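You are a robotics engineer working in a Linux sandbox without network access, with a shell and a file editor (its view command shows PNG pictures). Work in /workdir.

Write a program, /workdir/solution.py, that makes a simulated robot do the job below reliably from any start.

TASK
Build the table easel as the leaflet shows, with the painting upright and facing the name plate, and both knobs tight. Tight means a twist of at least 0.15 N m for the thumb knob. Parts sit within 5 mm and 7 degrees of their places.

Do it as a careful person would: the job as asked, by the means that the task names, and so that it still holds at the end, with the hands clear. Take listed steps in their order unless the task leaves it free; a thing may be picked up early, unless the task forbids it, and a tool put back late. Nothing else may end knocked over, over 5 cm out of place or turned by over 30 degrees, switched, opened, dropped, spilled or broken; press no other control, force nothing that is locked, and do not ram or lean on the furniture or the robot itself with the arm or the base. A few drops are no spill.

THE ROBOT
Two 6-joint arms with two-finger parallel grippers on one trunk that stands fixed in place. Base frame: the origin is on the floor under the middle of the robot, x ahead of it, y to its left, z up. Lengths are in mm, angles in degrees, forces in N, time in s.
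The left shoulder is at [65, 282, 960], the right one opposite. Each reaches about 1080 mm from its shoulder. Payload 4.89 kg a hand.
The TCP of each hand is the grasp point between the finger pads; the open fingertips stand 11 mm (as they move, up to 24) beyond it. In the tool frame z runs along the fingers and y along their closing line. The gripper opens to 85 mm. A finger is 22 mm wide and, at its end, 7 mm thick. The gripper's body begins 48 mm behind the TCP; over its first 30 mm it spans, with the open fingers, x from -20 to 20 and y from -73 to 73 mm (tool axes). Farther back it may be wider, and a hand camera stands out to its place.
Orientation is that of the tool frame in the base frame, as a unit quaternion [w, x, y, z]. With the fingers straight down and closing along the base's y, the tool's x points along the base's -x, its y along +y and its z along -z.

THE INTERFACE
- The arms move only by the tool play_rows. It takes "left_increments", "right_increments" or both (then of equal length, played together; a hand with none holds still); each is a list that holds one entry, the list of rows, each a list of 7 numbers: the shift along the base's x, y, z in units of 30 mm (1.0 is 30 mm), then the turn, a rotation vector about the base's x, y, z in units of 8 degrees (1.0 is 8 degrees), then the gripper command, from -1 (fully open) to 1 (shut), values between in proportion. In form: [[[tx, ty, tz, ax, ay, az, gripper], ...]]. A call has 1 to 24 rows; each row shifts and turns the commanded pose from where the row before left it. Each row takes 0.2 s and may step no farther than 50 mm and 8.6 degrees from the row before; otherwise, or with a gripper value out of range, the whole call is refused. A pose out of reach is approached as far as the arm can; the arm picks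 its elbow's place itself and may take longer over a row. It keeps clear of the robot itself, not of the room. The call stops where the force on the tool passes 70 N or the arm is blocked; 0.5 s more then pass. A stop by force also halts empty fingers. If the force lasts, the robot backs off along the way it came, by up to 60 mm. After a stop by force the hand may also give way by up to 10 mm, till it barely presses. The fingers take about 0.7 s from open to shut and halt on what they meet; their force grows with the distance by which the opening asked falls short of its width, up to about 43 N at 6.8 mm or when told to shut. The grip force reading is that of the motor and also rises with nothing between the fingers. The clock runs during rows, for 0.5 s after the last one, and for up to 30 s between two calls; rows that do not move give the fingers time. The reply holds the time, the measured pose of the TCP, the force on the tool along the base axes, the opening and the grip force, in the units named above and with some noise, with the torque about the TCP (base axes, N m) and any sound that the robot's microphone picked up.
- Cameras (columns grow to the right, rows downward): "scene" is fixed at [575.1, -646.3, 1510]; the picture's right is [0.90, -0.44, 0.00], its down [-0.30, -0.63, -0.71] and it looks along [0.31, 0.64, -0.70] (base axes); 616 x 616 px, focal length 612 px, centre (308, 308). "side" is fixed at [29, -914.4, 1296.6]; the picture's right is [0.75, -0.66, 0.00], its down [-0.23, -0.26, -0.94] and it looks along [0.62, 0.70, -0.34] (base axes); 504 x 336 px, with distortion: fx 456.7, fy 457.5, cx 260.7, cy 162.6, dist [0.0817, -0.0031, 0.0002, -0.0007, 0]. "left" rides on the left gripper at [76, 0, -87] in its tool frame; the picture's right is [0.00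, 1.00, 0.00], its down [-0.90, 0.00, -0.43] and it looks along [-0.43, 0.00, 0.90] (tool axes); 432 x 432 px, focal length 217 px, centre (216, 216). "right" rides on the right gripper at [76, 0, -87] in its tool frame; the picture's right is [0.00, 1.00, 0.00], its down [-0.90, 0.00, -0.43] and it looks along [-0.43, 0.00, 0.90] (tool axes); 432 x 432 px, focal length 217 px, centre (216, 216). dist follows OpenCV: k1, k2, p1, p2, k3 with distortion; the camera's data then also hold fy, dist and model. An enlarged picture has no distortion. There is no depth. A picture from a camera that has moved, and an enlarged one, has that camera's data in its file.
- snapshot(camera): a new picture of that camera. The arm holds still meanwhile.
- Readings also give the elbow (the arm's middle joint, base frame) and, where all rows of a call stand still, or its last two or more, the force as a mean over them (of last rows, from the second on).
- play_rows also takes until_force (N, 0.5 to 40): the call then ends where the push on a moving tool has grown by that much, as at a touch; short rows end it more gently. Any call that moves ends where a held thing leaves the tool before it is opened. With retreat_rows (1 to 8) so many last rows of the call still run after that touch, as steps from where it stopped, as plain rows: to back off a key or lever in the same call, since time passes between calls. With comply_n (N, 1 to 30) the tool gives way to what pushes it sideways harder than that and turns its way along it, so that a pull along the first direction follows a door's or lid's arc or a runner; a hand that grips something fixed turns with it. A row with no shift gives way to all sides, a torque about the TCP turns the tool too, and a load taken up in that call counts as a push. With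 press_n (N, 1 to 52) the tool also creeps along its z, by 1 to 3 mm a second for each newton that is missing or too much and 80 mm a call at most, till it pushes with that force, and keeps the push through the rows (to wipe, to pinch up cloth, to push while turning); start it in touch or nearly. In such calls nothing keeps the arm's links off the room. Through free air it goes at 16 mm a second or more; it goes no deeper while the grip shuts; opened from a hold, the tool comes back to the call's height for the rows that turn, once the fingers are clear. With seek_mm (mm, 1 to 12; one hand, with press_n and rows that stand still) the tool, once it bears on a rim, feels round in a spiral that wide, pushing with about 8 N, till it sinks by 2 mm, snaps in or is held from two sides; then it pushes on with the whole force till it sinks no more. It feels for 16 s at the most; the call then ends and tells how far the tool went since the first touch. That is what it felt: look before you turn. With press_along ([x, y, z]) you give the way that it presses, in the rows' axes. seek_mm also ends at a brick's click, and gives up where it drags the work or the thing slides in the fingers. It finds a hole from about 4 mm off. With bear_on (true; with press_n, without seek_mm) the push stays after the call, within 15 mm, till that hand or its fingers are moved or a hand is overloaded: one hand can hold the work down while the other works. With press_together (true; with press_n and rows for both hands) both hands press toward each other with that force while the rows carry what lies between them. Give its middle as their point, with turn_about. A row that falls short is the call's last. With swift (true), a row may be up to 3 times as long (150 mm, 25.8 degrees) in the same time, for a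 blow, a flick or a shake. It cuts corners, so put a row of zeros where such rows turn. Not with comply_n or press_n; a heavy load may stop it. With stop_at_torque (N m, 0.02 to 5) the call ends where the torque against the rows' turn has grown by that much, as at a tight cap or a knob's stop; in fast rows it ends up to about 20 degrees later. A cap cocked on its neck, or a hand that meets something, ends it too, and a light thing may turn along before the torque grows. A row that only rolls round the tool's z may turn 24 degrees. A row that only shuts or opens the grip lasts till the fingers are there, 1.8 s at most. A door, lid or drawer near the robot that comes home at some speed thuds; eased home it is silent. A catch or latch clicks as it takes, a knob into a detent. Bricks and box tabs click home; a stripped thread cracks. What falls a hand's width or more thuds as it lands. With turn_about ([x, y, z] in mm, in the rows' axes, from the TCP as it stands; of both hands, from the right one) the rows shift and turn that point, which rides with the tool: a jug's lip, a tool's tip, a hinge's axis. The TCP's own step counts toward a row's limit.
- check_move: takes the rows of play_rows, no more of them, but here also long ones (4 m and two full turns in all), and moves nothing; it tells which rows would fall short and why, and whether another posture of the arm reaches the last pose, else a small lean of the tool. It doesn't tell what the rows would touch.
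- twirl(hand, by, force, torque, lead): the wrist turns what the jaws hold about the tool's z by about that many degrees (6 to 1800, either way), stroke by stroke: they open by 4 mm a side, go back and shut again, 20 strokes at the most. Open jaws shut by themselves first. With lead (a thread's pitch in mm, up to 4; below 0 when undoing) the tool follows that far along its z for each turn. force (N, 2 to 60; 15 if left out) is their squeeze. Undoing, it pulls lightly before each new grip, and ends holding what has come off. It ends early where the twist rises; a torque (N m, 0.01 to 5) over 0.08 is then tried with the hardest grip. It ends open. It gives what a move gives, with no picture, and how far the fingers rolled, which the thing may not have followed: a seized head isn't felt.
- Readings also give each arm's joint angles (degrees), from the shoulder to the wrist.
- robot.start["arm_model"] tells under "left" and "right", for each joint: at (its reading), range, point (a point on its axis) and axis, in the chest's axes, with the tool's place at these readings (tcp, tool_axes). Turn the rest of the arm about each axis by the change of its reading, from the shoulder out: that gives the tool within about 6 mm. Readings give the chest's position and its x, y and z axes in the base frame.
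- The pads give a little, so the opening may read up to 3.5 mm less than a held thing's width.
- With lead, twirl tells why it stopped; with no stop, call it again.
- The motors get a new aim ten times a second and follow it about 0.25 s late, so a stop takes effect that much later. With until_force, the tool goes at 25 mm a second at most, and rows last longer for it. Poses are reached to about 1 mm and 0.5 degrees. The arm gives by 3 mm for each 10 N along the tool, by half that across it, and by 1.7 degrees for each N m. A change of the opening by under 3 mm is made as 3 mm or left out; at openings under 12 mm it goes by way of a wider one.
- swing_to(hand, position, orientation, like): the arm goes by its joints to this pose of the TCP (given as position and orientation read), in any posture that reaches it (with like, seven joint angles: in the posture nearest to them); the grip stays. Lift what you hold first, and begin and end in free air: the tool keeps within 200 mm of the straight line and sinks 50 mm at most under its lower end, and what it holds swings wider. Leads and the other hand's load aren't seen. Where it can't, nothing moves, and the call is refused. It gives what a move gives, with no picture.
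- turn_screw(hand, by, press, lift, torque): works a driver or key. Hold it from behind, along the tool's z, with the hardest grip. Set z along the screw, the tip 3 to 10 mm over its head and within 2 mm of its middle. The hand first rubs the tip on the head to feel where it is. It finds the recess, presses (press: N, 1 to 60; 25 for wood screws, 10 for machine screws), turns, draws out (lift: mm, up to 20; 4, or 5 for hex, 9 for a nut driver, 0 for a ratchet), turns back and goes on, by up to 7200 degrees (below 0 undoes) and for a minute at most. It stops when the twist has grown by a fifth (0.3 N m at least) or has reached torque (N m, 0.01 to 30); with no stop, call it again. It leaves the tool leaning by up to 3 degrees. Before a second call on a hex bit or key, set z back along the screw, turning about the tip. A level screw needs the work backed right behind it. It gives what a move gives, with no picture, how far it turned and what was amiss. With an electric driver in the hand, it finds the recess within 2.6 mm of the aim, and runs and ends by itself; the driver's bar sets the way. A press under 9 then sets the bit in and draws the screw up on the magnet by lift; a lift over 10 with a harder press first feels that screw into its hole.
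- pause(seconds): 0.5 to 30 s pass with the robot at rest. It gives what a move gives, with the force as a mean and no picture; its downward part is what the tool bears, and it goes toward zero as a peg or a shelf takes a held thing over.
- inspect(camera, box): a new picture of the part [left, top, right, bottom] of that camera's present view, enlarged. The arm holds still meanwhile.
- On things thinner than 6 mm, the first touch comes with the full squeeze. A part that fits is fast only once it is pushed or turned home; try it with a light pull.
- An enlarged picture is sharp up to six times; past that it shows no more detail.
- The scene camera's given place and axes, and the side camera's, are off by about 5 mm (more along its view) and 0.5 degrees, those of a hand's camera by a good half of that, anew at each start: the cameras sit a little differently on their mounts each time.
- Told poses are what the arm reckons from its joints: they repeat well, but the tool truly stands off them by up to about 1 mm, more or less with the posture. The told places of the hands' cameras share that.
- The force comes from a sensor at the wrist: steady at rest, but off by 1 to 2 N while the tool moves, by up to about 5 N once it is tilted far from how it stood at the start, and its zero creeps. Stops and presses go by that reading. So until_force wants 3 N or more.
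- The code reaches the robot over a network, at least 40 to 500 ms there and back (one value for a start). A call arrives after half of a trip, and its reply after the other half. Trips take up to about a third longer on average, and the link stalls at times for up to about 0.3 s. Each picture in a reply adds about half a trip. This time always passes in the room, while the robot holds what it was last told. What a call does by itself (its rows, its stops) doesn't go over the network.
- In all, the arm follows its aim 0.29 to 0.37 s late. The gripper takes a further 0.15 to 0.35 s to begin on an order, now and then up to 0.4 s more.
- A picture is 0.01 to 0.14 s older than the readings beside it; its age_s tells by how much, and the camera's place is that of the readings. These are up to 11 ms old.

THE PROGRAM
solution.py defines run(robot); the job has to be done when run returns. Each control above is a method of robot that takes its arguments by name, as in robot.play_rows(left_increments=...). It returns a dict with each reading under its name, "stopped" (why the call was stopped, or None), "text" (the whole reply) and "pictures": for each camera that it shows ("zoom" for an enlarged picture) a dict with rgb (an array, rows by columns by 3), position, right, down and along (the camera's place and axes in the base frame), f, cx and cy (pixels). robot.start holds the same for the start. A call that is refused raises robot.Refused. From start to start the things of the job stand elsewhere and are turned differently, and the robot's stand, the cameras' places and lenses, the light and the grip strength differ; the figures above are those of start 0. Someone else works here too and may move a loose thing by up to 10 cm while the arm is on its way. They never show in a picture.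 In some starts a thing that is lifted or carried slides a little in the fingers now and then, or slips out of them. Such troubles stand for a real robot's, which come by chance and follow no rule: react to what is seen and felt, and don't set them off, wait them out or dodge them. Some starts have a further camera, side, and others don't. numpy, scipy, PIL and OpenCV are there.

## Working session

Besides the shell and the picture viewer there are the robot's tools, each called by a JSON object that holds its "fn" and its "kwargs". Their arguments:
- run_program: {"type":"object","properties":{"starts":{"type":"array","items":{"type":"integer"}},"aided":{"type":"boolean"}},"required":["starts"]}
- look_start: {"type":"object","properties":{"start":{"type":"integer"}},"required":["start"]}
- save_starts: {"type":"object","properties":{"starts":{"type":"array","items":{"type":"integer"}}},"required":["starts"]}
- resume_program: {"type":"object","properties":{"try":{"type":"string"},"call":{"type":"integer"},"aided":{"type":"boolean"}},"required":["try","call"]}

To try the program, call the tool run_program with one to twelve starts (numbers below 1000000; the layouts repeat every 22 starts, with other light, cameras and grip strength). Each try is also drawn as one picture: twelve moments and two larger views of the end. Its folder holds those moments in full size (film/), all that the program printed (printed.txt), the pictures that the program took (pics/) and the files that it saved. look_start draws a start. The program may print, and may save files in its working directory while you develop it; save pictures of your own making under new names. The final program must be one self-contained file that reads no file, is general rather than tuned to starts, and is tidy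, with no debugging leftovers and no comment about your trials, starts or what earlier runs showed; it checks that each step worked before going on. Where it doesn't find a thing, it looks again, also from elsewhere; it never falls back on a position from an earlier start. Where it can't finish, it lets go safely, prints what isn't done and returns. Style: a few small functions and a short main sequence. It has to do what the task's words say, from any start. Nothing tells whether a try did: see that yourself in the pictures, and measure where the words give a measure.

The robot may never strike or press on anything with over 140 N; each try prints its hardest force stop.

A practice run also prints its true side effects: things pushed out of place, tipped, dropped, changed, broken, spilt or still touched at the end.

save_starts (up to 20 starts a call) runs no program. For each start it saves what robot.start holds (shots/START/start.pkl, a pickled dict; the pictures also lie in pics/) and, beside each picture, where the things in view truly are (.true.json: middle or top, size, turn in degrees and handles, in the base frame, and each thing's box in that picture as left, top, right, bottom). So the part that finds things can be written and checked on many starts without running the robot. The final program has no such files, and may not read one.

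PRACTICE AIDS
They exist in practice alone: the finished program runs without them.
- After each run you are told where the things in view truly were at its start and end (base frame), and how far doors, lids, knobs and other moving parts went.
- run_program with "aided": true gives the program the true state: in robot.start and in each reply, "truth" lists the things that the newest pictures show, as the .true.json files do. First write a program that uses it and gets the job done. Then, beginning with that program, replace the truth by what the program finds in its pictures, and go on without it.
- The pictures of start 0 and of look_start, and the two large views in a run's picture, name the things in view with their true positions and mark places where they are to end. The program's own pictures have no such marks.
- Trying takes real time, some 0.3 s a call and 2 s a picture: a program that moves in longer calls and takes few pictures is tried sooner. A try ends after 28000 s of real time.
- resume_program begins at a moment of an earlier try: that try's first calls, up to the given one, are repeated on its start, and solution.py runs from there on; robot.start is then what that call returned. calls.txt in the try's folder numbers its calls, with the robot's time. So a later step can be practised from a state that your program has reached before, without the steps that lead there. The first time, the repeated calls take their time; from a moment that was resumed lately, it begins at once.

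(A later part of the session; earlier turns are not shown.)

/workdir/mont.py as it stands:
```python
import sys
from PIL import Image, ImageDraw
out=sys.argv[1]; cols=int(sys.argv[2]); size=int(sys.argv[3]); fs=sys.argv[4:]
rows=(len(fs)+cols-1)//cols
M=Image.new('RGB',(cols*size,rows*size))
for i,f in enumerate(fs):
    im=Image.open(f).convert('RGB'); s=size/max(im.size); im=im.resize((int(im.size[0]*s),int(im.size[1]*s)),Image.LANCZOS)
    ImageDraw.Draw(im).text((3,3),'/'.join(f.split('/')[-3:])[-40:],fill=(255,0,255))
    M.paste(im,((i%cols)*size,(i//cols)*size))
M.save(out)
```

{"fn": "run_program", "kwargs": {"starts": [174,175,176,177,178,179,180,181,182,183,184,185]}}

```text
start 174: the program ran to its end; ended at 1097 s after 375 calls; force stops 0; side effects: none; picture: runs/039_start174/film.png
truly, at the start (base frame, mm): easel base middle [878.0, 10.0, 755.0], turned 91.0 degrees; easel post middle [874.0, 334.0, 839.0], turned -76.0 degrees; collar middle [1016.0, 82.0, 750.0], turned 155.0 degrees; easel post middle [900.0, 227.0, 839.0], turned -76.0 degrees; collar middle [619.0, 158.0, 750.0], turned 45.0 degrees; easel ledge middle [744.0, 26.0, 749.0], turned -83.0 degrees; panel painting middle [829.0, -260.0, 791.0], turned -62.0 degrees; clamp bar middle [761.0, 378.0, 748.0], turned 73.0 degrees; top rail middle [699.0, -504.0, 746.0], turned 65.0 degrees; sun crest middle [887.0, 280.0, 787.0], turned -76.0 degrees; stamped name plate middle [767.0, -293.0, 765.0], turned -62.0 degrees; thumb knob middle [868.0, -466.0, 750.0], turned -32.0 degrees; thumb knob middle [656.0, -214.0, 750.0], turned 119.0 degrees; panel block middle [798.0, -277.0, 749.0], turned -62.0 degrees; post block middle [887.0, 280.0, 753.0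], turned -76.0 degrees
truly, at the end (base frame, mm): easel base middle [742.0, -20.0, 755.0], turned 89.0 degrees; easel post middle [737.0, 68.0, 839.0], turned -93.0 degrees; collar middle [734.0, -108.0, 780.0], turned 89.0 degrees; easel post middle [734.0, -108.0, 839.0], turned -94.0 degrees; collar middle [737.0, 69.0, 780.0], turned -2.0 degrees; easel ledge middle [735.0, -20.0, 799.0], turned 89.0 degrees; panel painting middle [735.0, -19.0, 841.0], turned 89.0 degrees; clamp bar middle [735.0, -20.0, 885.0], turned -91.0 degrees; top rail middle [736.0, -19.0, 918.0], turned 89.0 degrees; sun crest middle [736.0, -20.0, 945.0], turned -91.0 degrees; stamped name plate middle [779.0, -21.0, 777.0], turned 89.0 degrees; thumb knob middle [734.0, -108.0, 934.0], turned 13.0 degrees; thumb knob middle [737.0, 69.0, 934.0], turned 152.0 degrees
Trying again: the collar is not where it was.
The easel is built.

start 175: the program ran to its end; ended at 1469 s after 514 calls; force stops 0; side effects: none; picture: runs/039_start175/film.png
truly, at the start (base frame, mm): easel base middle [871.0, 82.0, 755.0], turned -120.0 degrees; easel post middle [893.0, 381.0, 839.0], turned -96.0 degrees; collar middle [780.0, 308.0, 750.0], turned -154.0 degrees; easel post middle [881.0, 272.0, 839.0], turned -96.0 degrees; collar middle [797.0, 240.0, 750.0], turned 176.0 degrees; easel ledge middle [619.0, 152.0, 749.0], turned 94.0 degrees; panel painting middle [834.0, -221.0, 791.0], turned -96.0 degrees; clamp bar middle [700.0, 243.0, 748.0], turned -99.0 degrees; top rail middle [668.0, -254.0, 746.0], turned 101.0 degrees; sun crest middle [887.0, 327.0, 787.0], turned -96.0 degrees; stamped name plate middle [764.0, -214.0, 765.0], turned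 -96.0 degrees; thumb knob middle [714.0, -72.0, 750.0], turned 94.0 degrees; thumb knob middle [822.0, -87.0, 750.0], turned -18.0 degrees; panel block middle [799.0, -217.0, 749.0], turned -96.0 degrees; post block middle [887.0, 327.0, 753.0], turned -96.0 degrees
truly, at the end (base frame, mm): easel base middle [720.0, -18.0, 755.0], turned -164.0 degrees; easel post middle [638.0, -49.0, 839.0], turned -165.0 degrees; collar middle [638.0, -49.0, 780.0], turned -164.0 degrees; easel post middle [807.0, -1.0, 839.0], turned -76.0 degrees; collar middle [807.0, -1.0, 780.0], turned 106.0 degrees; easel ledge middle [722.0, -25.0, 799.0], turned 16.0 degrees; panel painting middle [723.0, -25.0, 841.0], turned -164.0 degrees; clamp bar middle [722.0, -25.0, 885.0], turned -164.0 degrees; top rail middle [723.0, -24.0, 918.0], turned 16.0 degrees; sun crest middle [723.0, -24.0, 945.0], turned -164.0 degrees; stamped name plate middle [711.0, 18.0, 777.0], turned 16.0 degrees; thumb knob middle [638.0, -49.0, 934.0], turned 85.0 degrees; thumb knob middle [807.0, -1.0, 934.0], turned -96.0 degrees
Trying again: the rail is not where it was.
Trying again: the rail slipped in the fingers.
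Trying again: the plate slipped in the fingers.
The easel is built.

start 176: the program ran to its end; ended at 1633 s after 644 calls; force stops 0; side effects: none; picture: runs/039_start176/film.png
truly, at the start (base frame, mm): easel base middle [882.0, 116.0, 755.0], turned 172.0 degrees; easel post middle [880.0, 378.0, 839.0], turned -78.0 degrees; collar middle [870.0, 474.0, 750.0], turned -88.0 degrees; easel post middle [903.0, 271.0, 839.0], turned -78.0 degrees; collar middle [1027.0, 270.0, 750.0], turned 158.0 degrees; easel ledge middle [695.0, 127.0, 749.0], turned -77.0 degrees; panel painting middle [789.0, -150.0, 791.0], turned -114.0 degrees; clamp bar middle [676.0, 407.0, 748.0], turned 75.0 degrees; top rail middle [805.0, -345.0, 746.0], turned 9.0 degrees; sun crest middle [892.0, 325.0, 787.0], turned -78.0 degrees; stamped name plate middle [725.0, -122.0, 765.0], turned -114.0 degrees; thumb knob middle [937.0, -51.0, 750.0], turned -79.0 degrees; thumb knob middle [633.0, -197.0, 750.0], turned -1.0 degrees; post block middle [892.0, 325.0, 753.0], turned -78.0 degrees; panel block middle [757.0, -136.0, 749.0], turned -114.0 degrees
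truly, at the end (base frame, mm): easel base middle [718.0, 98.0, 755.0], turned 126.0 degrees; easel post middle [844.0, 66.0, 769.0], turned -51.0 degrees; collar middle [661.0, 166.0, 780.0], turned -144.0 degrees; easel post middle [660.0, 166.0, 839.0], turned -144.0 degrees; collar middle [973.0, 278.0, 750.0], turned 178.0 degrees; easel ledge middle [775.0, 349.0, 749.0], turned -90.0 degrees; panel painting middle [789.0, -150.0, 791.0], turned -114.0 degrees; clamp bar middle [676.0, 407.0, 748.0], turned 75.0 degrees; top rail middle [805.0, -345.0, 746.0], turned 9.0 degrees; sun crest middle [892.0, 325.0, 787.0], turned -78.0 degrees; stamped name plate middle [725.0, -122.0, 765.0], turned -114.0 degrees; thumb knob middle [937.0, -51.0, 750.0], turned -79.0 degrees; thumb knob middle [633.0, -197.0, 750.0], turned -1.0 degrees
Trying again: the collar 2 does not go in.
Trying again: the collar 2 does not go in.
Trying again: the collar 2 does not go in.
Trying again: the collar 2 does not go in.
Trying again: the collar 2 does not go in.
Trying again: the collar 2 does not go in.
Trying again: the collar 2 does not go in.
Trying again: the collar 2 does not go in.
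Not done: collar 2, ledge, painting, bar, rail, knob 1, knob 2, crest, plate (the same step went wrong eight times).

start 177: the program ran to its end; ended at 889 s after 355 calls; force stops 0; side effects: none; picture: runs/039_start177/film.png
truly, at the start (base frame, mm): easel base middle [864.0, 183.0, 755.0], turned 180.0 degrees; easel post middle [876.0, 416.0, 839.0], turned -85.0 degrees; collar middle [956.0, 352.0, 750.0], turned 113.0 degrees; easel post middle [886.0, 307.0, 839.0], turned -85.0 degrees; collar middle [721.0, 305.0, 750.0], turned 60.0 degrees; easel ledge middle [696.0, 137.0, 749.0], turned -88.0 degrees; panel painting middle [894.0, -77.0, 791.0], turned -79.0 degrees; clamp bar middle [686.0, 487.0, 748.0], turned 80.0 degrees; top rail middle [632.0, 127.0, 746.0], turned 92.0 degrees; sun crest middle [881.0, 361.0, 787.0], turned -85.0 degrees; stamped name plate middle [826.0, -90.0, 765.0], turned -79.0 degrees; thumb knob middle [700.0, -38.0, 750.0], turned -98.0 degrees; thumb knob middle [884.0, -252.0, 750.0], turned -74.0 degrees; post block middle [881.0, 361.0, 753.0], turned -85.0 degrees
truly, at the end (base frame, mm): easel base middle [720.0, 139.0, 755.0], turned 134.0 degrees; easel post middle [777.0, 72.0, 839.0], turned -138.0 degrees; collar middle [777.0, 72.0, 780.0], turned -136.0 degrees; easel post middle [654.0, 197.0, 839.0], turned -138.0 degrees; collar middle [653.0, 198.0, 780.0], turned 44.0 degrees; easel ledge middle [715.0, 135.0, 799.0], turned -45.0 degrees; panel painting middle [715.0, 136.0, 841.0], turned 135.0 degrees; clamp bar middle [715.0, 135.0, 885.0], turned -46.0 degrees; top rail middle [717.0, 134.0, 918.0], turned 135.0 degrees; sun crest middle [717.0, 135.0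, 945.0], turned 135.0 degrees; stamped name plate middle [746.0, 166.0, 777.0], turned 134.0 degrees; thumb knob middle [654.0, 197.0, 934.0], turned -159.0 degrees; thumb knob middle [777.0, 72.0, 934.0], turned -155.0 degrees
The easel is built.

start 178: the program ran to its end; ended at 1020 s after 388 calls; force stops 0; side effects: none; picture: runs/039_start178/film.png
truly, at the start (base frame, mm): easel base middle [846.0, 145.0, 755.0], turned -52.0 degrees; easel post middle [980.0, 457.0, 839.0], turned -104.0 degrees; collar middle [701.0, 347.0, 750.0], turned -126.0 degrees; easel post middle [954.0, 350.0, 839.0], turned -104.0 degrees; collar middle [619.0, 174.0, 750.0], turned 65.0 degrees; easel ledge middle [686.0, 170.0, 749.0], turned -95.0 degrees; panel painting middle [857.0, -151.0, 791.0], turned -116.0 degrees; clamp bar middle [810.0, 491.0, 748.0], turned 86.0 degrees; top rail middle [666.0, -136.0, 746.0], turned 107.0 degrees; sun crest middle [967.0, 404.0, 787.0], turned -104.0 degrees; stamped name plate middle [794.0, -121.0, 765.0], turned -116.0 degrees; thumb knob middle [987.0, -85.0, 750.0], turned -134.0 degrees; thumb knob middle [821.0, -312.0, 750.0], turned 45.0 degrees; panel block middle [826.0, -136.0, 749.0], turned -116.0 degrees
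truly, at the end (base frame, mm): easel base middle [741.0, 80.0, 755.0], turned -68.0 degrees; easel post middle [781.0, 1.0, 839.0], turned -69.0 degrees; collar middle [781.0, 1.0, 780.0], turned -158.0 degrees; easel post middle [715.0, 164.0, 839.0], turned -70.0 degrees; collar middle [715.0, 164.0, 780.0], turned 112.0 degrees; easel ledge middle [748.0, 83.0, 799.0], turned 112.0 degrees; panel painting middle [748.0, 82.0, 841.0], turned -68.0 degrees; clamp bar middle [748.0, 83.0, 885.0], turned -68.0 degrees; top rail middle [747.0, 82.0, 918.0], turned 112.0 degrees; sun crest middle [747.0, 83.0, 945.0], turned 112.0 degrees; stamped name plate middle [706.0, 67.0, 777.0], turned -68.0 degrees; thumb knob middle [781.0, 0.0, 934.0], turned 130.0 degrees; thumb knob middle [715.0, 164.0, 934.0], turned 134.0 degrees
Trying again: the knob is not where it was.
The easel is built.

start 179: the program ran to its end; ended at 1062 s after 395 calls; force stops 0; side effects: none; picture: runs/039_start179/film.png
truly, at the start (base frame, mm): easel base middle [811.0, 48.0, 755.0], turned -77.0 degrees; easel post middle [911.0, 403.0, 839.0], turned -96.0 degrees; collar middle [713.0, 397.0, 750.0], turned -68.0 degrees; easel post middle [899.0, 294.0, 839.0], turned -96.0 degrees; collar middle [700.0, 260.0, 750.0], turned -85.0 degrees; easel ledge middle [1006.0, -1.0, 749.0], turned 100.0 degrees; panel painting middle [895.0, -189.0, 791.0], turned -90.0 degrees; clamp bar middle [825.0, 488.0, 748.0], turned 8.0 degrees; top rail middle [732.0, -206.0, 746.0], turned 110.0 degrees; sun crest middle [905.0, 348.0, 787.0], turned -96.0 degrees; stamped name plate middle [825.0, -189.0, 765.0], turned -90.0 degrees; thumb knob middle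 [969.0, -283.0, 750.0], turned 154.0 degrees; thumb knob middle [683.0, -399.0, 750.0], turned 11.0 degrees; panel block middle [860.0, -189.0, 749.0], turned -90.0 degrees
truly, at the end (base frame, mm): easel base middle [741.0, 21.0, 755.0], turned -68.0 degrees; easel post middle [780.0, -59.0, 839.0], turned -160.0 degrees; collar middle [780.0, -59.0, 780.0], turned -159.0 degrees; easel post middle [714.0, 105.0, 839.0], turned -71.0 degrees; collar middle [714.0, 105.0, 780.0], turned -68.0 degrees; easel ledge middle [747.0, 23.0, 799.0], turned -68.0 degrees; panel painting middle [747.0, 23.0, 841.0], turned -68.0 degrees; clamp bar middle [747.0, 23.0, 885.0], turned -68.0 degrees; top rail middle [747.0, 23.0, 918.0], turned -68.0 degrees; sun crest middle [748.0, 22.0, 945.0], turned 112.0 degrees; stamped name plate middle [706.0, 7.0, 777.0], turned -69.0 degrees; thumb knob middle [714.0, 105.0, 934.0], turned -118.0 degrees; thumb knob middle [780.0, -59.0, 934.0], turned -90.0 degrees
Trying again: the base is not where it was.
The easel is built.

start 180: the program ran to its end; ended at 883 s after 345 calls; force stops 0; side effects: none; picture: runs/039_start180/film.png
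truly, at the start (base frame, mm): easel base middle [916.0, 110.0, 755.0], turned 101.0 degrees; easel post middle [833.0, 411.0, 839.0], turned -75.0 degrees; collar middle [947.0, 480.0, 750.0], turned 148.0 degrees; easel post middle [861.0, 305.0, 839.0], turned -75.0 degrees; collar middle [953.0, 353.0, 750.0], turned -22.0 degrees; easel ledge middle [751.0, 100.0, 749.0], turned -107.0 degrees; panel painting middle [866.0, -118.0, 791.0], turned -62.0 degrees; clamp bar middle [692.0, 345.0, 748.0], turned 114.0 degrees; top rail middle [680.0, -212.0, 746.0], turned 98.0 degrees; sun crest middle [847.0, 358.0, 787.0], turned -75.0 degrees; stamped name plate middle [804.0, -151.0, 765.0], turned -62.0 degrees; thumb knob middle [988.0, -136.0, 750.0], turned -94.0 degrees; thumb knob middle [833.0, -302.0, 750.0], turned 171.0 degrees; post block middle [847.0, 358.0, 753.0], turned -75.0 degrees; panel block middle [835.0, -135.0, 749.0], turned -62.0 degrees
truly, at the end (base frame, mm): easel base middle [727.0, 103.0, 755.0], turned 125.0 degrees; easel post middle [772.0, 28.0, 839.0], turned -147.0 degrees; collar middle [670.0, 171.0, 780.0], turned 126.0 degrees; easel post middle [670.0, 171.0, 839.0], turned -145.0 degrees; collar middle [773.0, 28.0, 780.0], turned -55.0 degrees; easel ledge middle [721.0, 100.0, 799.0], turned 125.0 degrees; panel painting middle [722.0, 99.0, 841.0], turned 126.0 degrees; clamp bar middle [721.0, 99.0, 885.0], turned 125.0 degrees; top rail middle [722.0, 99.0, 918.0], turned 125.0 degrees; sun crest middle [722.0, 99.0, 945.0], turned -54.0 degrees; stamped name plate middle [757.0, 125.0, 777.0], turned 125.0 degrees; thumb knob middle [772.0, 28.0, 934.0], turned 163.0 degrees; thumb knob middle [670.0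, 171.0, 934.0], turned 74.0 degrees
The easel is built.

start 181: the program ran to its end; ended at 968 s after 368 calls; force stops 0; side effects: none; picture: runs/039_start181/film.png
truly, at the start (base frame, mm): easel base middle [883.0, 46.0, 755.0], turned -62.0 degrees; easel post middle [945.0, 414.0, 839.0], turned -75.0 degrees; collar middle [629.0, 138.0, 750.0], turned 141.0 degrees; easel post middle [974.0, 308.0, 839.0], turned -75.0 degrees; collar middle [767.0, 349.0, 750.0], turned 90.0 degrees; easel ledge middle [712.0, 118.0, 749.0], turned -79.0 degrees; panel painting middle [886.0, -222.0, 791.0], turned -77.0 degrees; clamp bar middle [897.0, 225.0, 748.0], turned -175.0 degrees; top rail middle [677.0, -199.0, 746.0], turned 112.0 degrees; sun crest middle [960.0, 361.0, 787.0], turned -75.0 degrees; stamped name plate middle [818.0, -238.0, 765.0], turned -77.0 degrees; thumb knob middle [958.0, -214.0, 750.0], turned -41.0 degrees; thumb knob middle [767.0, -388.0, 750.0], turned -5.0 degrees; panel block middle [852.0, -230.0, 749.0], turned -77.0 degrees
truly, at the end (base frame, mm): easel base middle [762.0, 1.0, 755.0], turned -59.0 degrees; easel post middle [813.0, -71.0, 839.0], turned -151.0 degrees; collar middle [813.0, -72.0, 780.0], turned 120.0 degrees; easel post middle [723.0, 80.0, 839.0], turned -152.0 degrees; collar middle [723.0, 80.0, 780.0], turned 31.0 degrees; easel ledge middle [768.0, 4.0, 799.0], turned -59.0 degrees; panel painting middle [767.0, 5.0, 841.0], turned -59.0 degrees; clamp bar middle [768.0, 4.0, 885.0], turned 121.0 degrees; top rail middle [767.0, 5.0, 918.0], turned 121.0 degrees; sun crest middle [767.0, 4.0, 945.0], turned -59.0 degrees; stamped name plate middle [730.0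, -19.0, 777.0], turned -59.0 degrees; thumb knob middle [723.0, 79.0, 934.0], turned -129.0 degrees; thumb knob middle [813.0, -71.0, 934.0], turned -114.0 degrees
Trying again: the base is not where it was.
The easel is built.

start 182: the program ran to its end; ended at 952 s after 332 calls; force stops 0; side effects: none; picture: runs/039_start182/film.png
truly, at the start (base frame, mm): easel base middle [864.0, -64.0, 755.0], turned -83.0 degrees; easel post middle [875.0, 229.0, 839.0], turned -98.0 degrees; collar middle [969.0, -42.0, 750.0], turned 66.0 degrees; easel post middle [860.0, 120.0, 839.0], turned -98.0 degrees; collar middle [963.0, 117.0, 750.0], turned -137.0 degrees; easel ledge middle [725.0, 23.0, 749.0], turned 76.0 degrees; panel painting middle [952.0, -377.0, 791.0], turned -86.0 degrees; clamp bar middle [774.0, 275.0, 748.0], turned -102.0 degrees; top rail middle [736.0, -295.0, 746.0], turned 43.0 degrees; sun crest middle [867.0, 175.0, 787.0], turned -98.0 degrees; stamped name plate middle [883.0, -383.0, 765.0], turned -86.0 degrees; thumb knob middle [682.0, -534.0, 750.0], turned -170.0 degrees; thumb knob middle [891.0, -242.0, 750.0], turned -90.0 degrees; post block middle [867.0, 175.0, 753.0], turned -98.0 degrees; panel block middle [918.0, -380.0, 749.0], turned -86.0 degrees
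truly, at the end (base frame, mm): easel base middle [721.0, -20.0, 755.0], turned -83.0 degrees; easel post middle [739.0, -107.0, 839.0], turned -85.0 degrees; collar middle [717.0, 68.0, 780.0], turned 7.0 degrees; easel post middle [717.0, 68.0, 839.0], turned -85.0 degrees; collar middle [739.0, -107.0, 780.0], turned -173.0 degrees; easel ledge middle [728.0, -19.0, 799.0], turned -83.0 degrees; panel painting middle [728.0, -19.0, 841.0], turned -83.0 degrees; clamp bar middle [728.0, -19.0, 885.0], turned 97.0 degrees; top rail middle [728.0, -19.0, 918.0], turned 97.0 degrees; sun crest middle [727.0, -19.0, 945.0], turned -82.0 degrees; stamped name plate middle [685.0, -24.0, 777.0], turned -83.0 degrees; thumb knob middle [739.0, -107.0, 934.0], turned -73.0 degrees; thumb knob middle [717.0, 68.0, 934.0], turned -6.0 degrees
The easel is built.

start 183: the program ran to its end; ended at 972 s after 345 calls; force stops 0; side effects: none; picture: runs/039_start183/film.png
truly, at the start (base frame, mm): easel base middle [907.0, 79.0, 755.0], turned -97.0 degrees; easel post middle [982.0, 405.0, 839.0], turned -117.0 degrees; collar middle [697.0, 11.0, 750.0], turned -169.0 degrees; easel post middle [931.0, 307.0, 839.0], turned -117.0 degrees; collar middle [704.0, 220.0, 750.0], turned 97.0 degrees; easel ledge middle [766.0, 158.0, 749.0], turned -91.0 degrees; panel painting middle [966.0, -211.0, 791.0], turned -116.0 degrees; clamp bar middle [700.0, 403.0, 748.0], turned 89.0 degrees; top rail middle [685.0, -197.0, 746.0], turned 126.0 degrees; sun crest middle [957.0, 356.0, 787.0], turned -117.0 degrees; stamped name plate middle [903.0, -180.0, 765.0], turned -116.0 degrees; thumb knob middle [813.0, -252.0, 750.0], turned -73.0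 degrees; thumb knob middle [676.0, -415.0, 750.0], turned 129.0 degrees; post block middle [957.0, 356.0, 753.0], turned -117.0 degrees; panel block middle [934.0, -196.0, 749.0], turned -116.0 degrees
truly, at the end (base frame, mm): easel base middle [788.0, 43.0, 755.0], turned -72.0 degrees; easel post middle [821.0, -38.0, 839.0], turned -74.0 degrees; collar middle [821.0, -39.0, 780.0], turned -163.0 degrees; easel post middle [768.0, 129.0, 839.0], turned -75.0 degrees; collar middle [767.0, 129.0, 780.0], turned 108.0 degrees; easel ledge middle [794.0, 45.0, 799.0], turned 108.0 degrees; panel painting middle [794.0, 46.0, 841.0], turned -72.0 degrees; clamp bar middle [794.0, 45.0, 885.0], turned -72.0 degrees; top rail middle [794.0, 45.0, 918.0], turned 108.0 degrees; sun crest middle [794.0, 46.0, 945.0], turned 108.0 degrees; stamped name plate middle [752.0, 32.0, 777.0], turned -72.0 degrees; thumb knob middle [768.0, 129.0, 934.0], turned -142.0 degrees; thumb knob middle [821.0, -38.0, 934.0], turned -149.0 degrees
The easel is built.

start 184: the program ran to its end; ended at 1314 s after 412 calls; force stops 0; side effects: none; picture: runs/039_start184/film.png
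truly, at the start (base frame, mm): easel base middle [884.0, 94.0, 755.0], turned -159.0 degrees; easel post middle [871.0, 381.0, 839.0], turned -68.0 degrees; collar middle [621.0, 164.0, 750.0], turned -175.0 degrees; easel post middle [913.0, 279.0, 839.0], turned -68.0 degrees; collar middle [766.0, 312.0, 750.0], turned -168.0 degrees; easel ledge middle [683.0, -10.0, 749.0], turned -95.0 degrees; panel painting middle [898.0, -227.0, 791.0], turned -96.0 degrees; clamp bar middle [701.0, 331.0, 748.0], turned -93.0 degrees; top rail middle [667.0, -347.0, 746.0], turned -116.0 degrees; sun crest middle [892.0, 330.0, 787.0], turned -68.0 degrees; stamped name plate middle [829.0, -220.0, 765.0], turned -96.0 degrees; thumb knob middle [859.0, -46.0, 750.0], turned -12.0 degrees; thumb knob middle [643.0, -202.0, 750.0], turned 88.0 degrees; post block middle [892.0, 330.0, 753.0], turned -68.0 degrees
truly, at the end (base frame, mm): easel base middle [705.0, -21.0, 755.0], turned -117.0 degrees; easel post middle [751.0, 54.0, 839.0], turned -120.0 degrees; collar middle [751.0, 54.0, 780.0], turned 153.0 degrees; easel post middle [671.0, -103.0, 839.0], turned -119.0 degrees; collar middle [671.0, -103.0, 780.0], turned 152.0 degrees; easel ledge middle [711.0, -24.0, 799.0], turned 63.0 degrees; panel painting middle [711.0, -23.0, 841.0], turned -117.0 degrees; clamp bar middle [711.0, -24.0, 885.0], turned -117.0 degrees; top rail middle [710.0, -25.0, 918.0], turned -117.0 degrees; sun crest middle [710.0, -26.0, 945.0], turned 63.0 degrees; stamped name plate middle [672.0, -4.0, 777.0], turned -117.0 degrees; thumb knob middle [751.0, 54.0, 934.0], turned -15.0 degrees; thumb knob middle [671.0, -103.0, 934.0], turned 101.0 degrees
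Trying again: the rail slipped in the fingers.
Trying again: the rail slipped in the fingers.
The easel is built.

start 185: the program ran to its end; ended at 1712 s after 562 calls; force stops 0; side effects: none; picture: runs/039_start185/film.png
truly, at the start (base frame, mm): easel base middle [793.0, -10.0, 755.0], turned 96.0 degrees; easel post middle [880.0, 315.0, 839.0], turned -107.0 degrees; collar middle [940.0, 36.0, 750.0], turned -105.0 degrees; easel post middle [848.0, 210.0, 839.0], turned -107.0 degrees; collar middle [908.0, 116.0, 750.0], turned -84.0 degrees; easel ledge middle [678.0, 24.0, 749.0], turned 92.0 degrees; panel painting middle [877.0, -259.0, 791.0], turned -86.0 degrees; clamp bar middle [731.0, 327.0, 748.0], turned -61.0 degrees; top rail middle [634.0, -288.0, 746.0], turned 85.0 degrees; sun crest middle [864.0, 263.0, 787.0], turned -107.0 degrees; stamped name plate middle [807.0, -264.0, 765.0], turned -86.0 degrees; thumb knob middle [994.0, -7.0, 750.0], turned 174.0 degrees; thumb knob middle [689.0, -126.0, 750.0], turned -102.0 degrees; panel block middle [842.0, -261.0, 749.0], turned -86.0 degrees; post block middle [864.0, 263.0, 753.0], turned -107.0 degrees
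truly, at the end (base frame, mm): easel base middle [763.0, 19.0, 755.0], turned 124.0 degrees; easel post middle [707.0, 88.0, 839.0], turned -146.0 degrees; collar middle [806.0, -57.0, 780.0], turned -146.0 degrees; easel post middle [806.0, -57.0, 839.0], turned -148.0 degrees; collar middle [707.0, 89.0, 780.0], turned -146.0 degrees; easel ledge middle [757.0, 16.0, 799.0], turned 124.0 degrees; panel painting middle [756.0, 16.0, 841.0], turned 124.0 degrees; clamp bar middle [757.0, 16.0, 885.0], turned -56.0 degrees; top rail middle [758.0, 15.0, 918.0], turned -56.0 degrees; sun crest middle [758.0, 15.0, 945.0], turned 124.0 degrees; stamped name plate middle [793.0, 41.0, 777.0], turned -56.0 degrees; thumb knob middle [806.0, -57.0, 934.0], turned 73.0 degrees; thumb knob middle [707.0, 88.0, 934.0], turned -167.0 degrees
Trying again: there is no place for the base within reach of both arms.
Trying again: the ledge is not where it was.
Trying again: the painting is not where it was.
Trying again: the plate is not where it was.
The easel is built.
```

View /workdir/runs/039_start176/film.png

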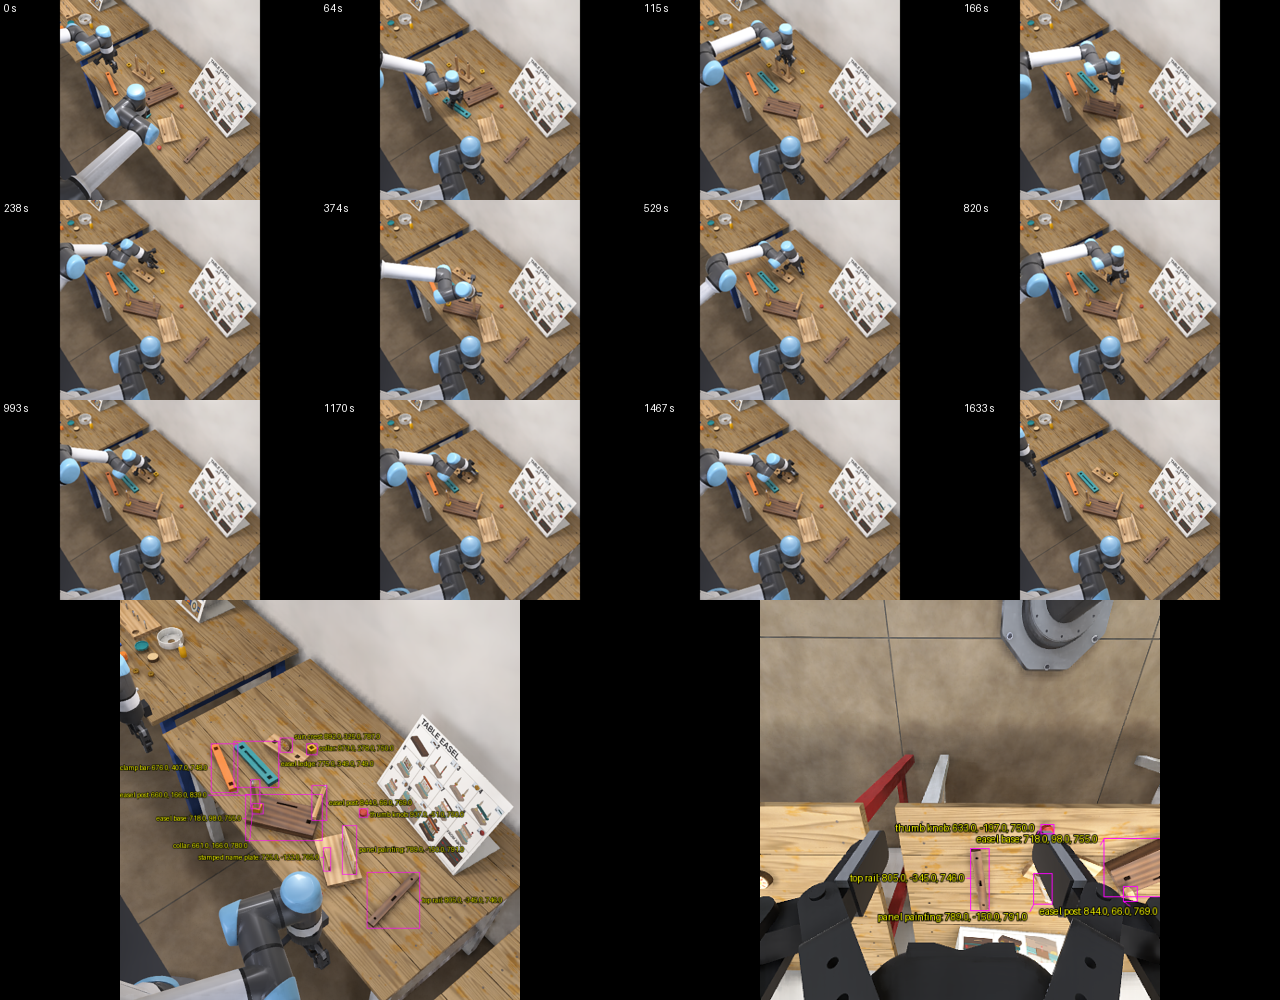

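```bash
cd /workdir/runs/039_start176; ls pics | grep zoom.png | tr '\n' ' '; echo; cat printed.txt; ls film; awk '{printf "%s:%s:%s ", $1,$2,substr($4,1,1)}' calls.txt | cut -c1-3000
```

```text
003_zoom.png 006_zoom.png 009_zoom.png 013_zoom.png 015_zoom.png 018_zoom.png 022_zoom.png 025_zoom.png 032_zoom.png 041_zoom.png 043_zoom.png 053_zoom.png 056_zoom.png 059_zoom.png 066_zoom.png 067_zoom.png 068_zoom.png 074_zoom.png 079_zoom.png 084_zoom.png 086_zoom.png 088_zoom.png 096_zoom.png 097_zoom.png 098_zoom.png 104_zoom.png 108_zoom.png 111_zoom.png 113_zoom.png 120_zoom.png 121_zoom.png 128_zoom.png 133_zoom.png 138_zoom.png 140_zoom.png 148_zoom.png 149_zoom.png 155_zoom.png 159_zoom.png 163_zoom.png 168_zoom.png 172_zoom.png 176_zoom.png 177_zoom.png 182_zoom.png 187_zoom.png 191_zoom.png 195_zoom.png 200_zoom.png 203_zoom.png 204_zoom.png 209_zoom.png 214_zoom.png 219_zoom.png 225_zoom.png 236_zoom.png 239_zoom.png 242_zoom.png 245_zoom.png 247_zoom.png 249_zoom.png 253_zoom.png 255_zoom.png 258_zoom.png 262_zoom.png 264_zoom.png 266_zoom.png 268_zoom.png 271_zoom.png 273_zoom.png 275_zoom.png 282_zoom.png 288_zoom.png 290_zoom.png 297_zoom.png 299_zoom.png 301_zoom.png 303_zoom.png 313_zoom.png 316_zoom.png 318_zoom.png 321_zoom.png 323_zoom.png 325_zoom.png 329_zoom.png 331_zoom.png 333_zoom.png 335_zoom.png 337_zoom.png 340_zoom.png 342_zoom.png 344_zoom.png 346_zoom.png 349_zoom.png 355_zoom.png 357_zoom.png 359_zoom.png 361_zoom.png 372_zoom.png 374_zoom.png 376_zoom.png 380_zoom.png 382_zoom.png 384_zoom.png 388_zoom.png 390_zoom.png 392_zoom.png 394_zoom.png 396_zoom.png 398_zoom.png 401_zoom.png 403_zoom.png 405_zoom.png 407_zoom.png 413_zoom.png 415_zoom.png 417_zoom.png 420_zoom.png 430_zoom.png 432_zoom.png 435_zoom.png 438_zoom.png 441_zoom.png 443_zoom.png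 447_zoom.png 449_zoom.png 451_zoom.png 453_zoom.png 455_zoom.png 457_zoom.png 459_zoom.png 461_zoom.png 464_zoom.png 466_zoom.png 472_zoom.png 474_zoom.png 476_zoom.png 478_zoom.png 488_zoom.png 490_zoom.png 492_zoom.png 496_zoom.png 498_zoom.png 500_zoom.png 503_zoom.png 505_zoom.png 507_zoom.png 509_zoom.png 512_zoom.png 514_zoom.png 516_zoom.png 518_zoom.png 521_zoom.png 523_zoom.png 529_zoom.png 531_zoom.png 533_zoom.png 535_zoom.png 546_zoom.png 548_zoom.png 550_zoom.png 553_zoom.png 555_zoom.png 557_zoom.png 560_zoom.png 563_zoom.png 565_zoom.png 568_zoom.png 571_zoom.png 573_zoom.png 577_zoom.png 580_zoom.png 583_zoom.png 585_zoom.png 591_zoom.png 593_zoom.png 595_zoom.png 597_zoom.png 607_zoom.png 609_zoom.png 612_zoom.png 615_zoom.png 617_zoom.png 619_zoom.png 623_zoom.png 625_zoom.png 627_zoom.png 629_zoom.png 631_zoom.png 633_zoom.png 636_zoom.png 639_zoom.png 641_zoom.png 644_zoom.png 650_zoom.png 652_zoom.png 654_zoom.png 656_zoom.png 666_zoom.png 668_zoom.png 670_zoom.png 673_zoom.png 675_zoom.png 677_zoom.png 681_zoom.png 683_zoom.png 685_zoom.png 688_zoom.png 691_zoom.png 693_zoom.png 696_zoom.png 699_zoom.png 
Trying again: the collar 2 does not go in.
Trying again: the collar 2 does not go in.
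Trying again: the collar 2 does not go in.
Trying again: the collar 2 does not go in.
Trying again: the collar 2 does not go in.
Trying again: the collar 2 does not go in.
Trying again: the collar 2 does not go in.
Trying again: the collar 2 does not go in.
Not done: collar 2, ledge, painting, bar, rail, knob 1, knob 2, crest, plate (the same step went wrong eight times).
00_0s.png
01_64s.png
02_115s.png
03_166s.png
04_238s.png
05_374s.png
06_529s.png
07_820s.png
08_993s.png
09_1170s.png
10_1467s.png
11_1633s.png
1:2.3:p 2:4.9:p 3:5.2:i 4:7.9:p 5:8.2:i 6:10.9:p 7:11.2:i 8:14.7:p 9:17.7:p 10:18.0:i 11:20.7:p 12:21.0:i 13:23.7:p 14:24.0:i 15:57.4:p 16:61.4:p 17:61.7:i 18:64.0:p 19:64.3:i 20:66.1:p 21:68.2:p 22:70.4:p 23:72.1:p 24:74.7:p 25:75.0:i 26:77.5:p 27:80.0:p 28:81.5:p 29:82.9:p 30:89.1:p 31:89.4:i 32:91.6:p 33:92.0:i 34:93.7:p 35:95.8:p 36:98.1:p 37:102.4:p 38:104.9:p 39:106.0:p 40:107.8:p 41:108.0:i 42:112.4:p 43:112.7:i 44:115.0:p 45:115.3:i 46:117.1:p 47:119.2:p 48:120.9:p 49:122.7:p 50:126.5:p 51:126.9:i 52:127.4:i 53:128.3:i 54:130.5:p 55:131.8:p 56:133.3:p 57:136.1:p 58:136.4:i 59:138.7:p 60:140.2:p 61:141.7:p 62:142.0:i 63:144.4:p 64:145.9:p 65:147.5:p 66:147.8:i 67:151.5:p 68:151.8:i 69:153.9:p 70:154.2:i 71:156.0:p 72:158.1:p 73:159.8:p 74:161.6:p 75:165.7:p 76:166.0:i 77:166.5:i 78:167.3:i 79:169.5:p 80:170.9:p 81:172.4:p 82:175.3:p 83:175.6:i 84:178.3:p 85:179.8:p 86:181.4:p 87:181.7:i 88:187.0:p 89:187.3:i 90:189.6:p 91:190.0:i 92:191.7:p 93:193.8:p 94:195.3:p 95:197.0:p 96:200.4:p 97:200.8:i 98:201.5:i 99:203.6:p 100:204.9:p 101:206.4:p 102:212.1:p 103:217.0:p 104:217.3:i 105:220.3:p 106:223.2:p 107:225.3:p 108:225.6:i 109:232.5:p 110:236.6:p 111:238.1:p 112:238.5:i 113:240.8:p 114:241.1:i 115:242.7:p 116:244.9:p 117:247.1:p 118:248.8:p 119:254.9:p 120:260.5:p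 121:260.8:i 122:261.7:i 123:264.1:p 124:265.6:p 125:267.2:p 126:269.9:p 127:270.2:i 128:272.8:p 129:274.4:p 130:277.0:p 131:277.4:i 132:279.7:p 133:281.2:p 134:283.8:p 135:284.1:i 136:286.4:p 137:287.9:p 138:290.5:p 139:290.8:i 140:293.2:p 141:294.8:p 142:297.3:p 143:297.6:i 144:300.2:p 145:301.8:p 146:302.1:i 147:302.7:i 148:304.7:p 149:306.1:p 150:307.6:p 151:310.1:p 152:310.4:i 153:312.8:p 154:314.4:p 155:317.1:p 156:317.4:i 157:319.7:p 158:321.3:p 159:324.6:p 160:324.9:i 161:327.0:p 162:328.5:p 163:330.6:p 164:330.9:i 165:333.1:p 166:334.6:p 167:336.4:p 168:336.9:i 169:339.9:p 170:341.7:p 171:342.0:i 172:342.7:i 173:344.8:p 174:346.1:p 175:347.6:p 176:351.4:p 177:351.8:i 178:353.9:p 179:355.4:p 180:357.1:p 181:357.4:i 182:359.3:p 183:360.8:p 184:366.6:p 185:368.5:p 186:368.8:i 187:373.6:p 188:379.9:p 189:385.8:p 190:389.9:p 191:390.2:i 192:392.1:p 193:394.6:p 194:396.1:p 195:397.5:p 196:402.7:p 197:404.6:p 198:405.8:p 199:406.9:p 200:409.9:p 201:410.2:i 202:412.9:p 203:414.4:p 204:414.7:i 205:417.4:p 206:417.8:i 207:421.3:p 208:424.3:p 209:424.6:i 210:427.2:p 211:427.6:i 212:430.3:p 213:430.6:i 214:449.6:p 215:453.6:p 216:453.9:i 217:457.4:p 218:457.7:i 219:461.5:p 220:466.4:p 221:466.8:i 222:471.4:p 223:474.6:p 224:474.9:i 225:488.8:p 226:489.1:i 227:492.6:p 228:493.0:i 229:498.7:p 230:499.0:i 231:502.5:p 232:502.9:i 233:522.6:p 234:522.9:i 235:525.1:p 236:525.5:i 237:527.2:p 238:529.4:p 239:531.5:p 240:533.2:p 241:534.9:p 242:535.2:i 243:537.5:p 244:539.9:p 245:541.4:p 246:542.7:p 247:544.7:p 248:545.0:i 249:547.2:p 250:547.5:i 251:549.1:p 252:551.3:p 253:553.7:p 254:555.4:p 255:560.5:p 256:560.8:i 257:563.5:p 258:563.8:i 259:565.9:p 260:566.2:i 261:570.1:p 262:570.5:i 263:5
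```

```bash
cd /workdir/runs/039_start176/pics; python /workdir/mont.py /tmp/m.png 7 280 $(for n in 096 097 098 104 108 138 140 148 149 155 159 163 168 172 176 177 182 187 191 195 200 203 204 209 214 219 225 236; do echo ${n}_zoom.png; done)
```

```text
(no output)
```

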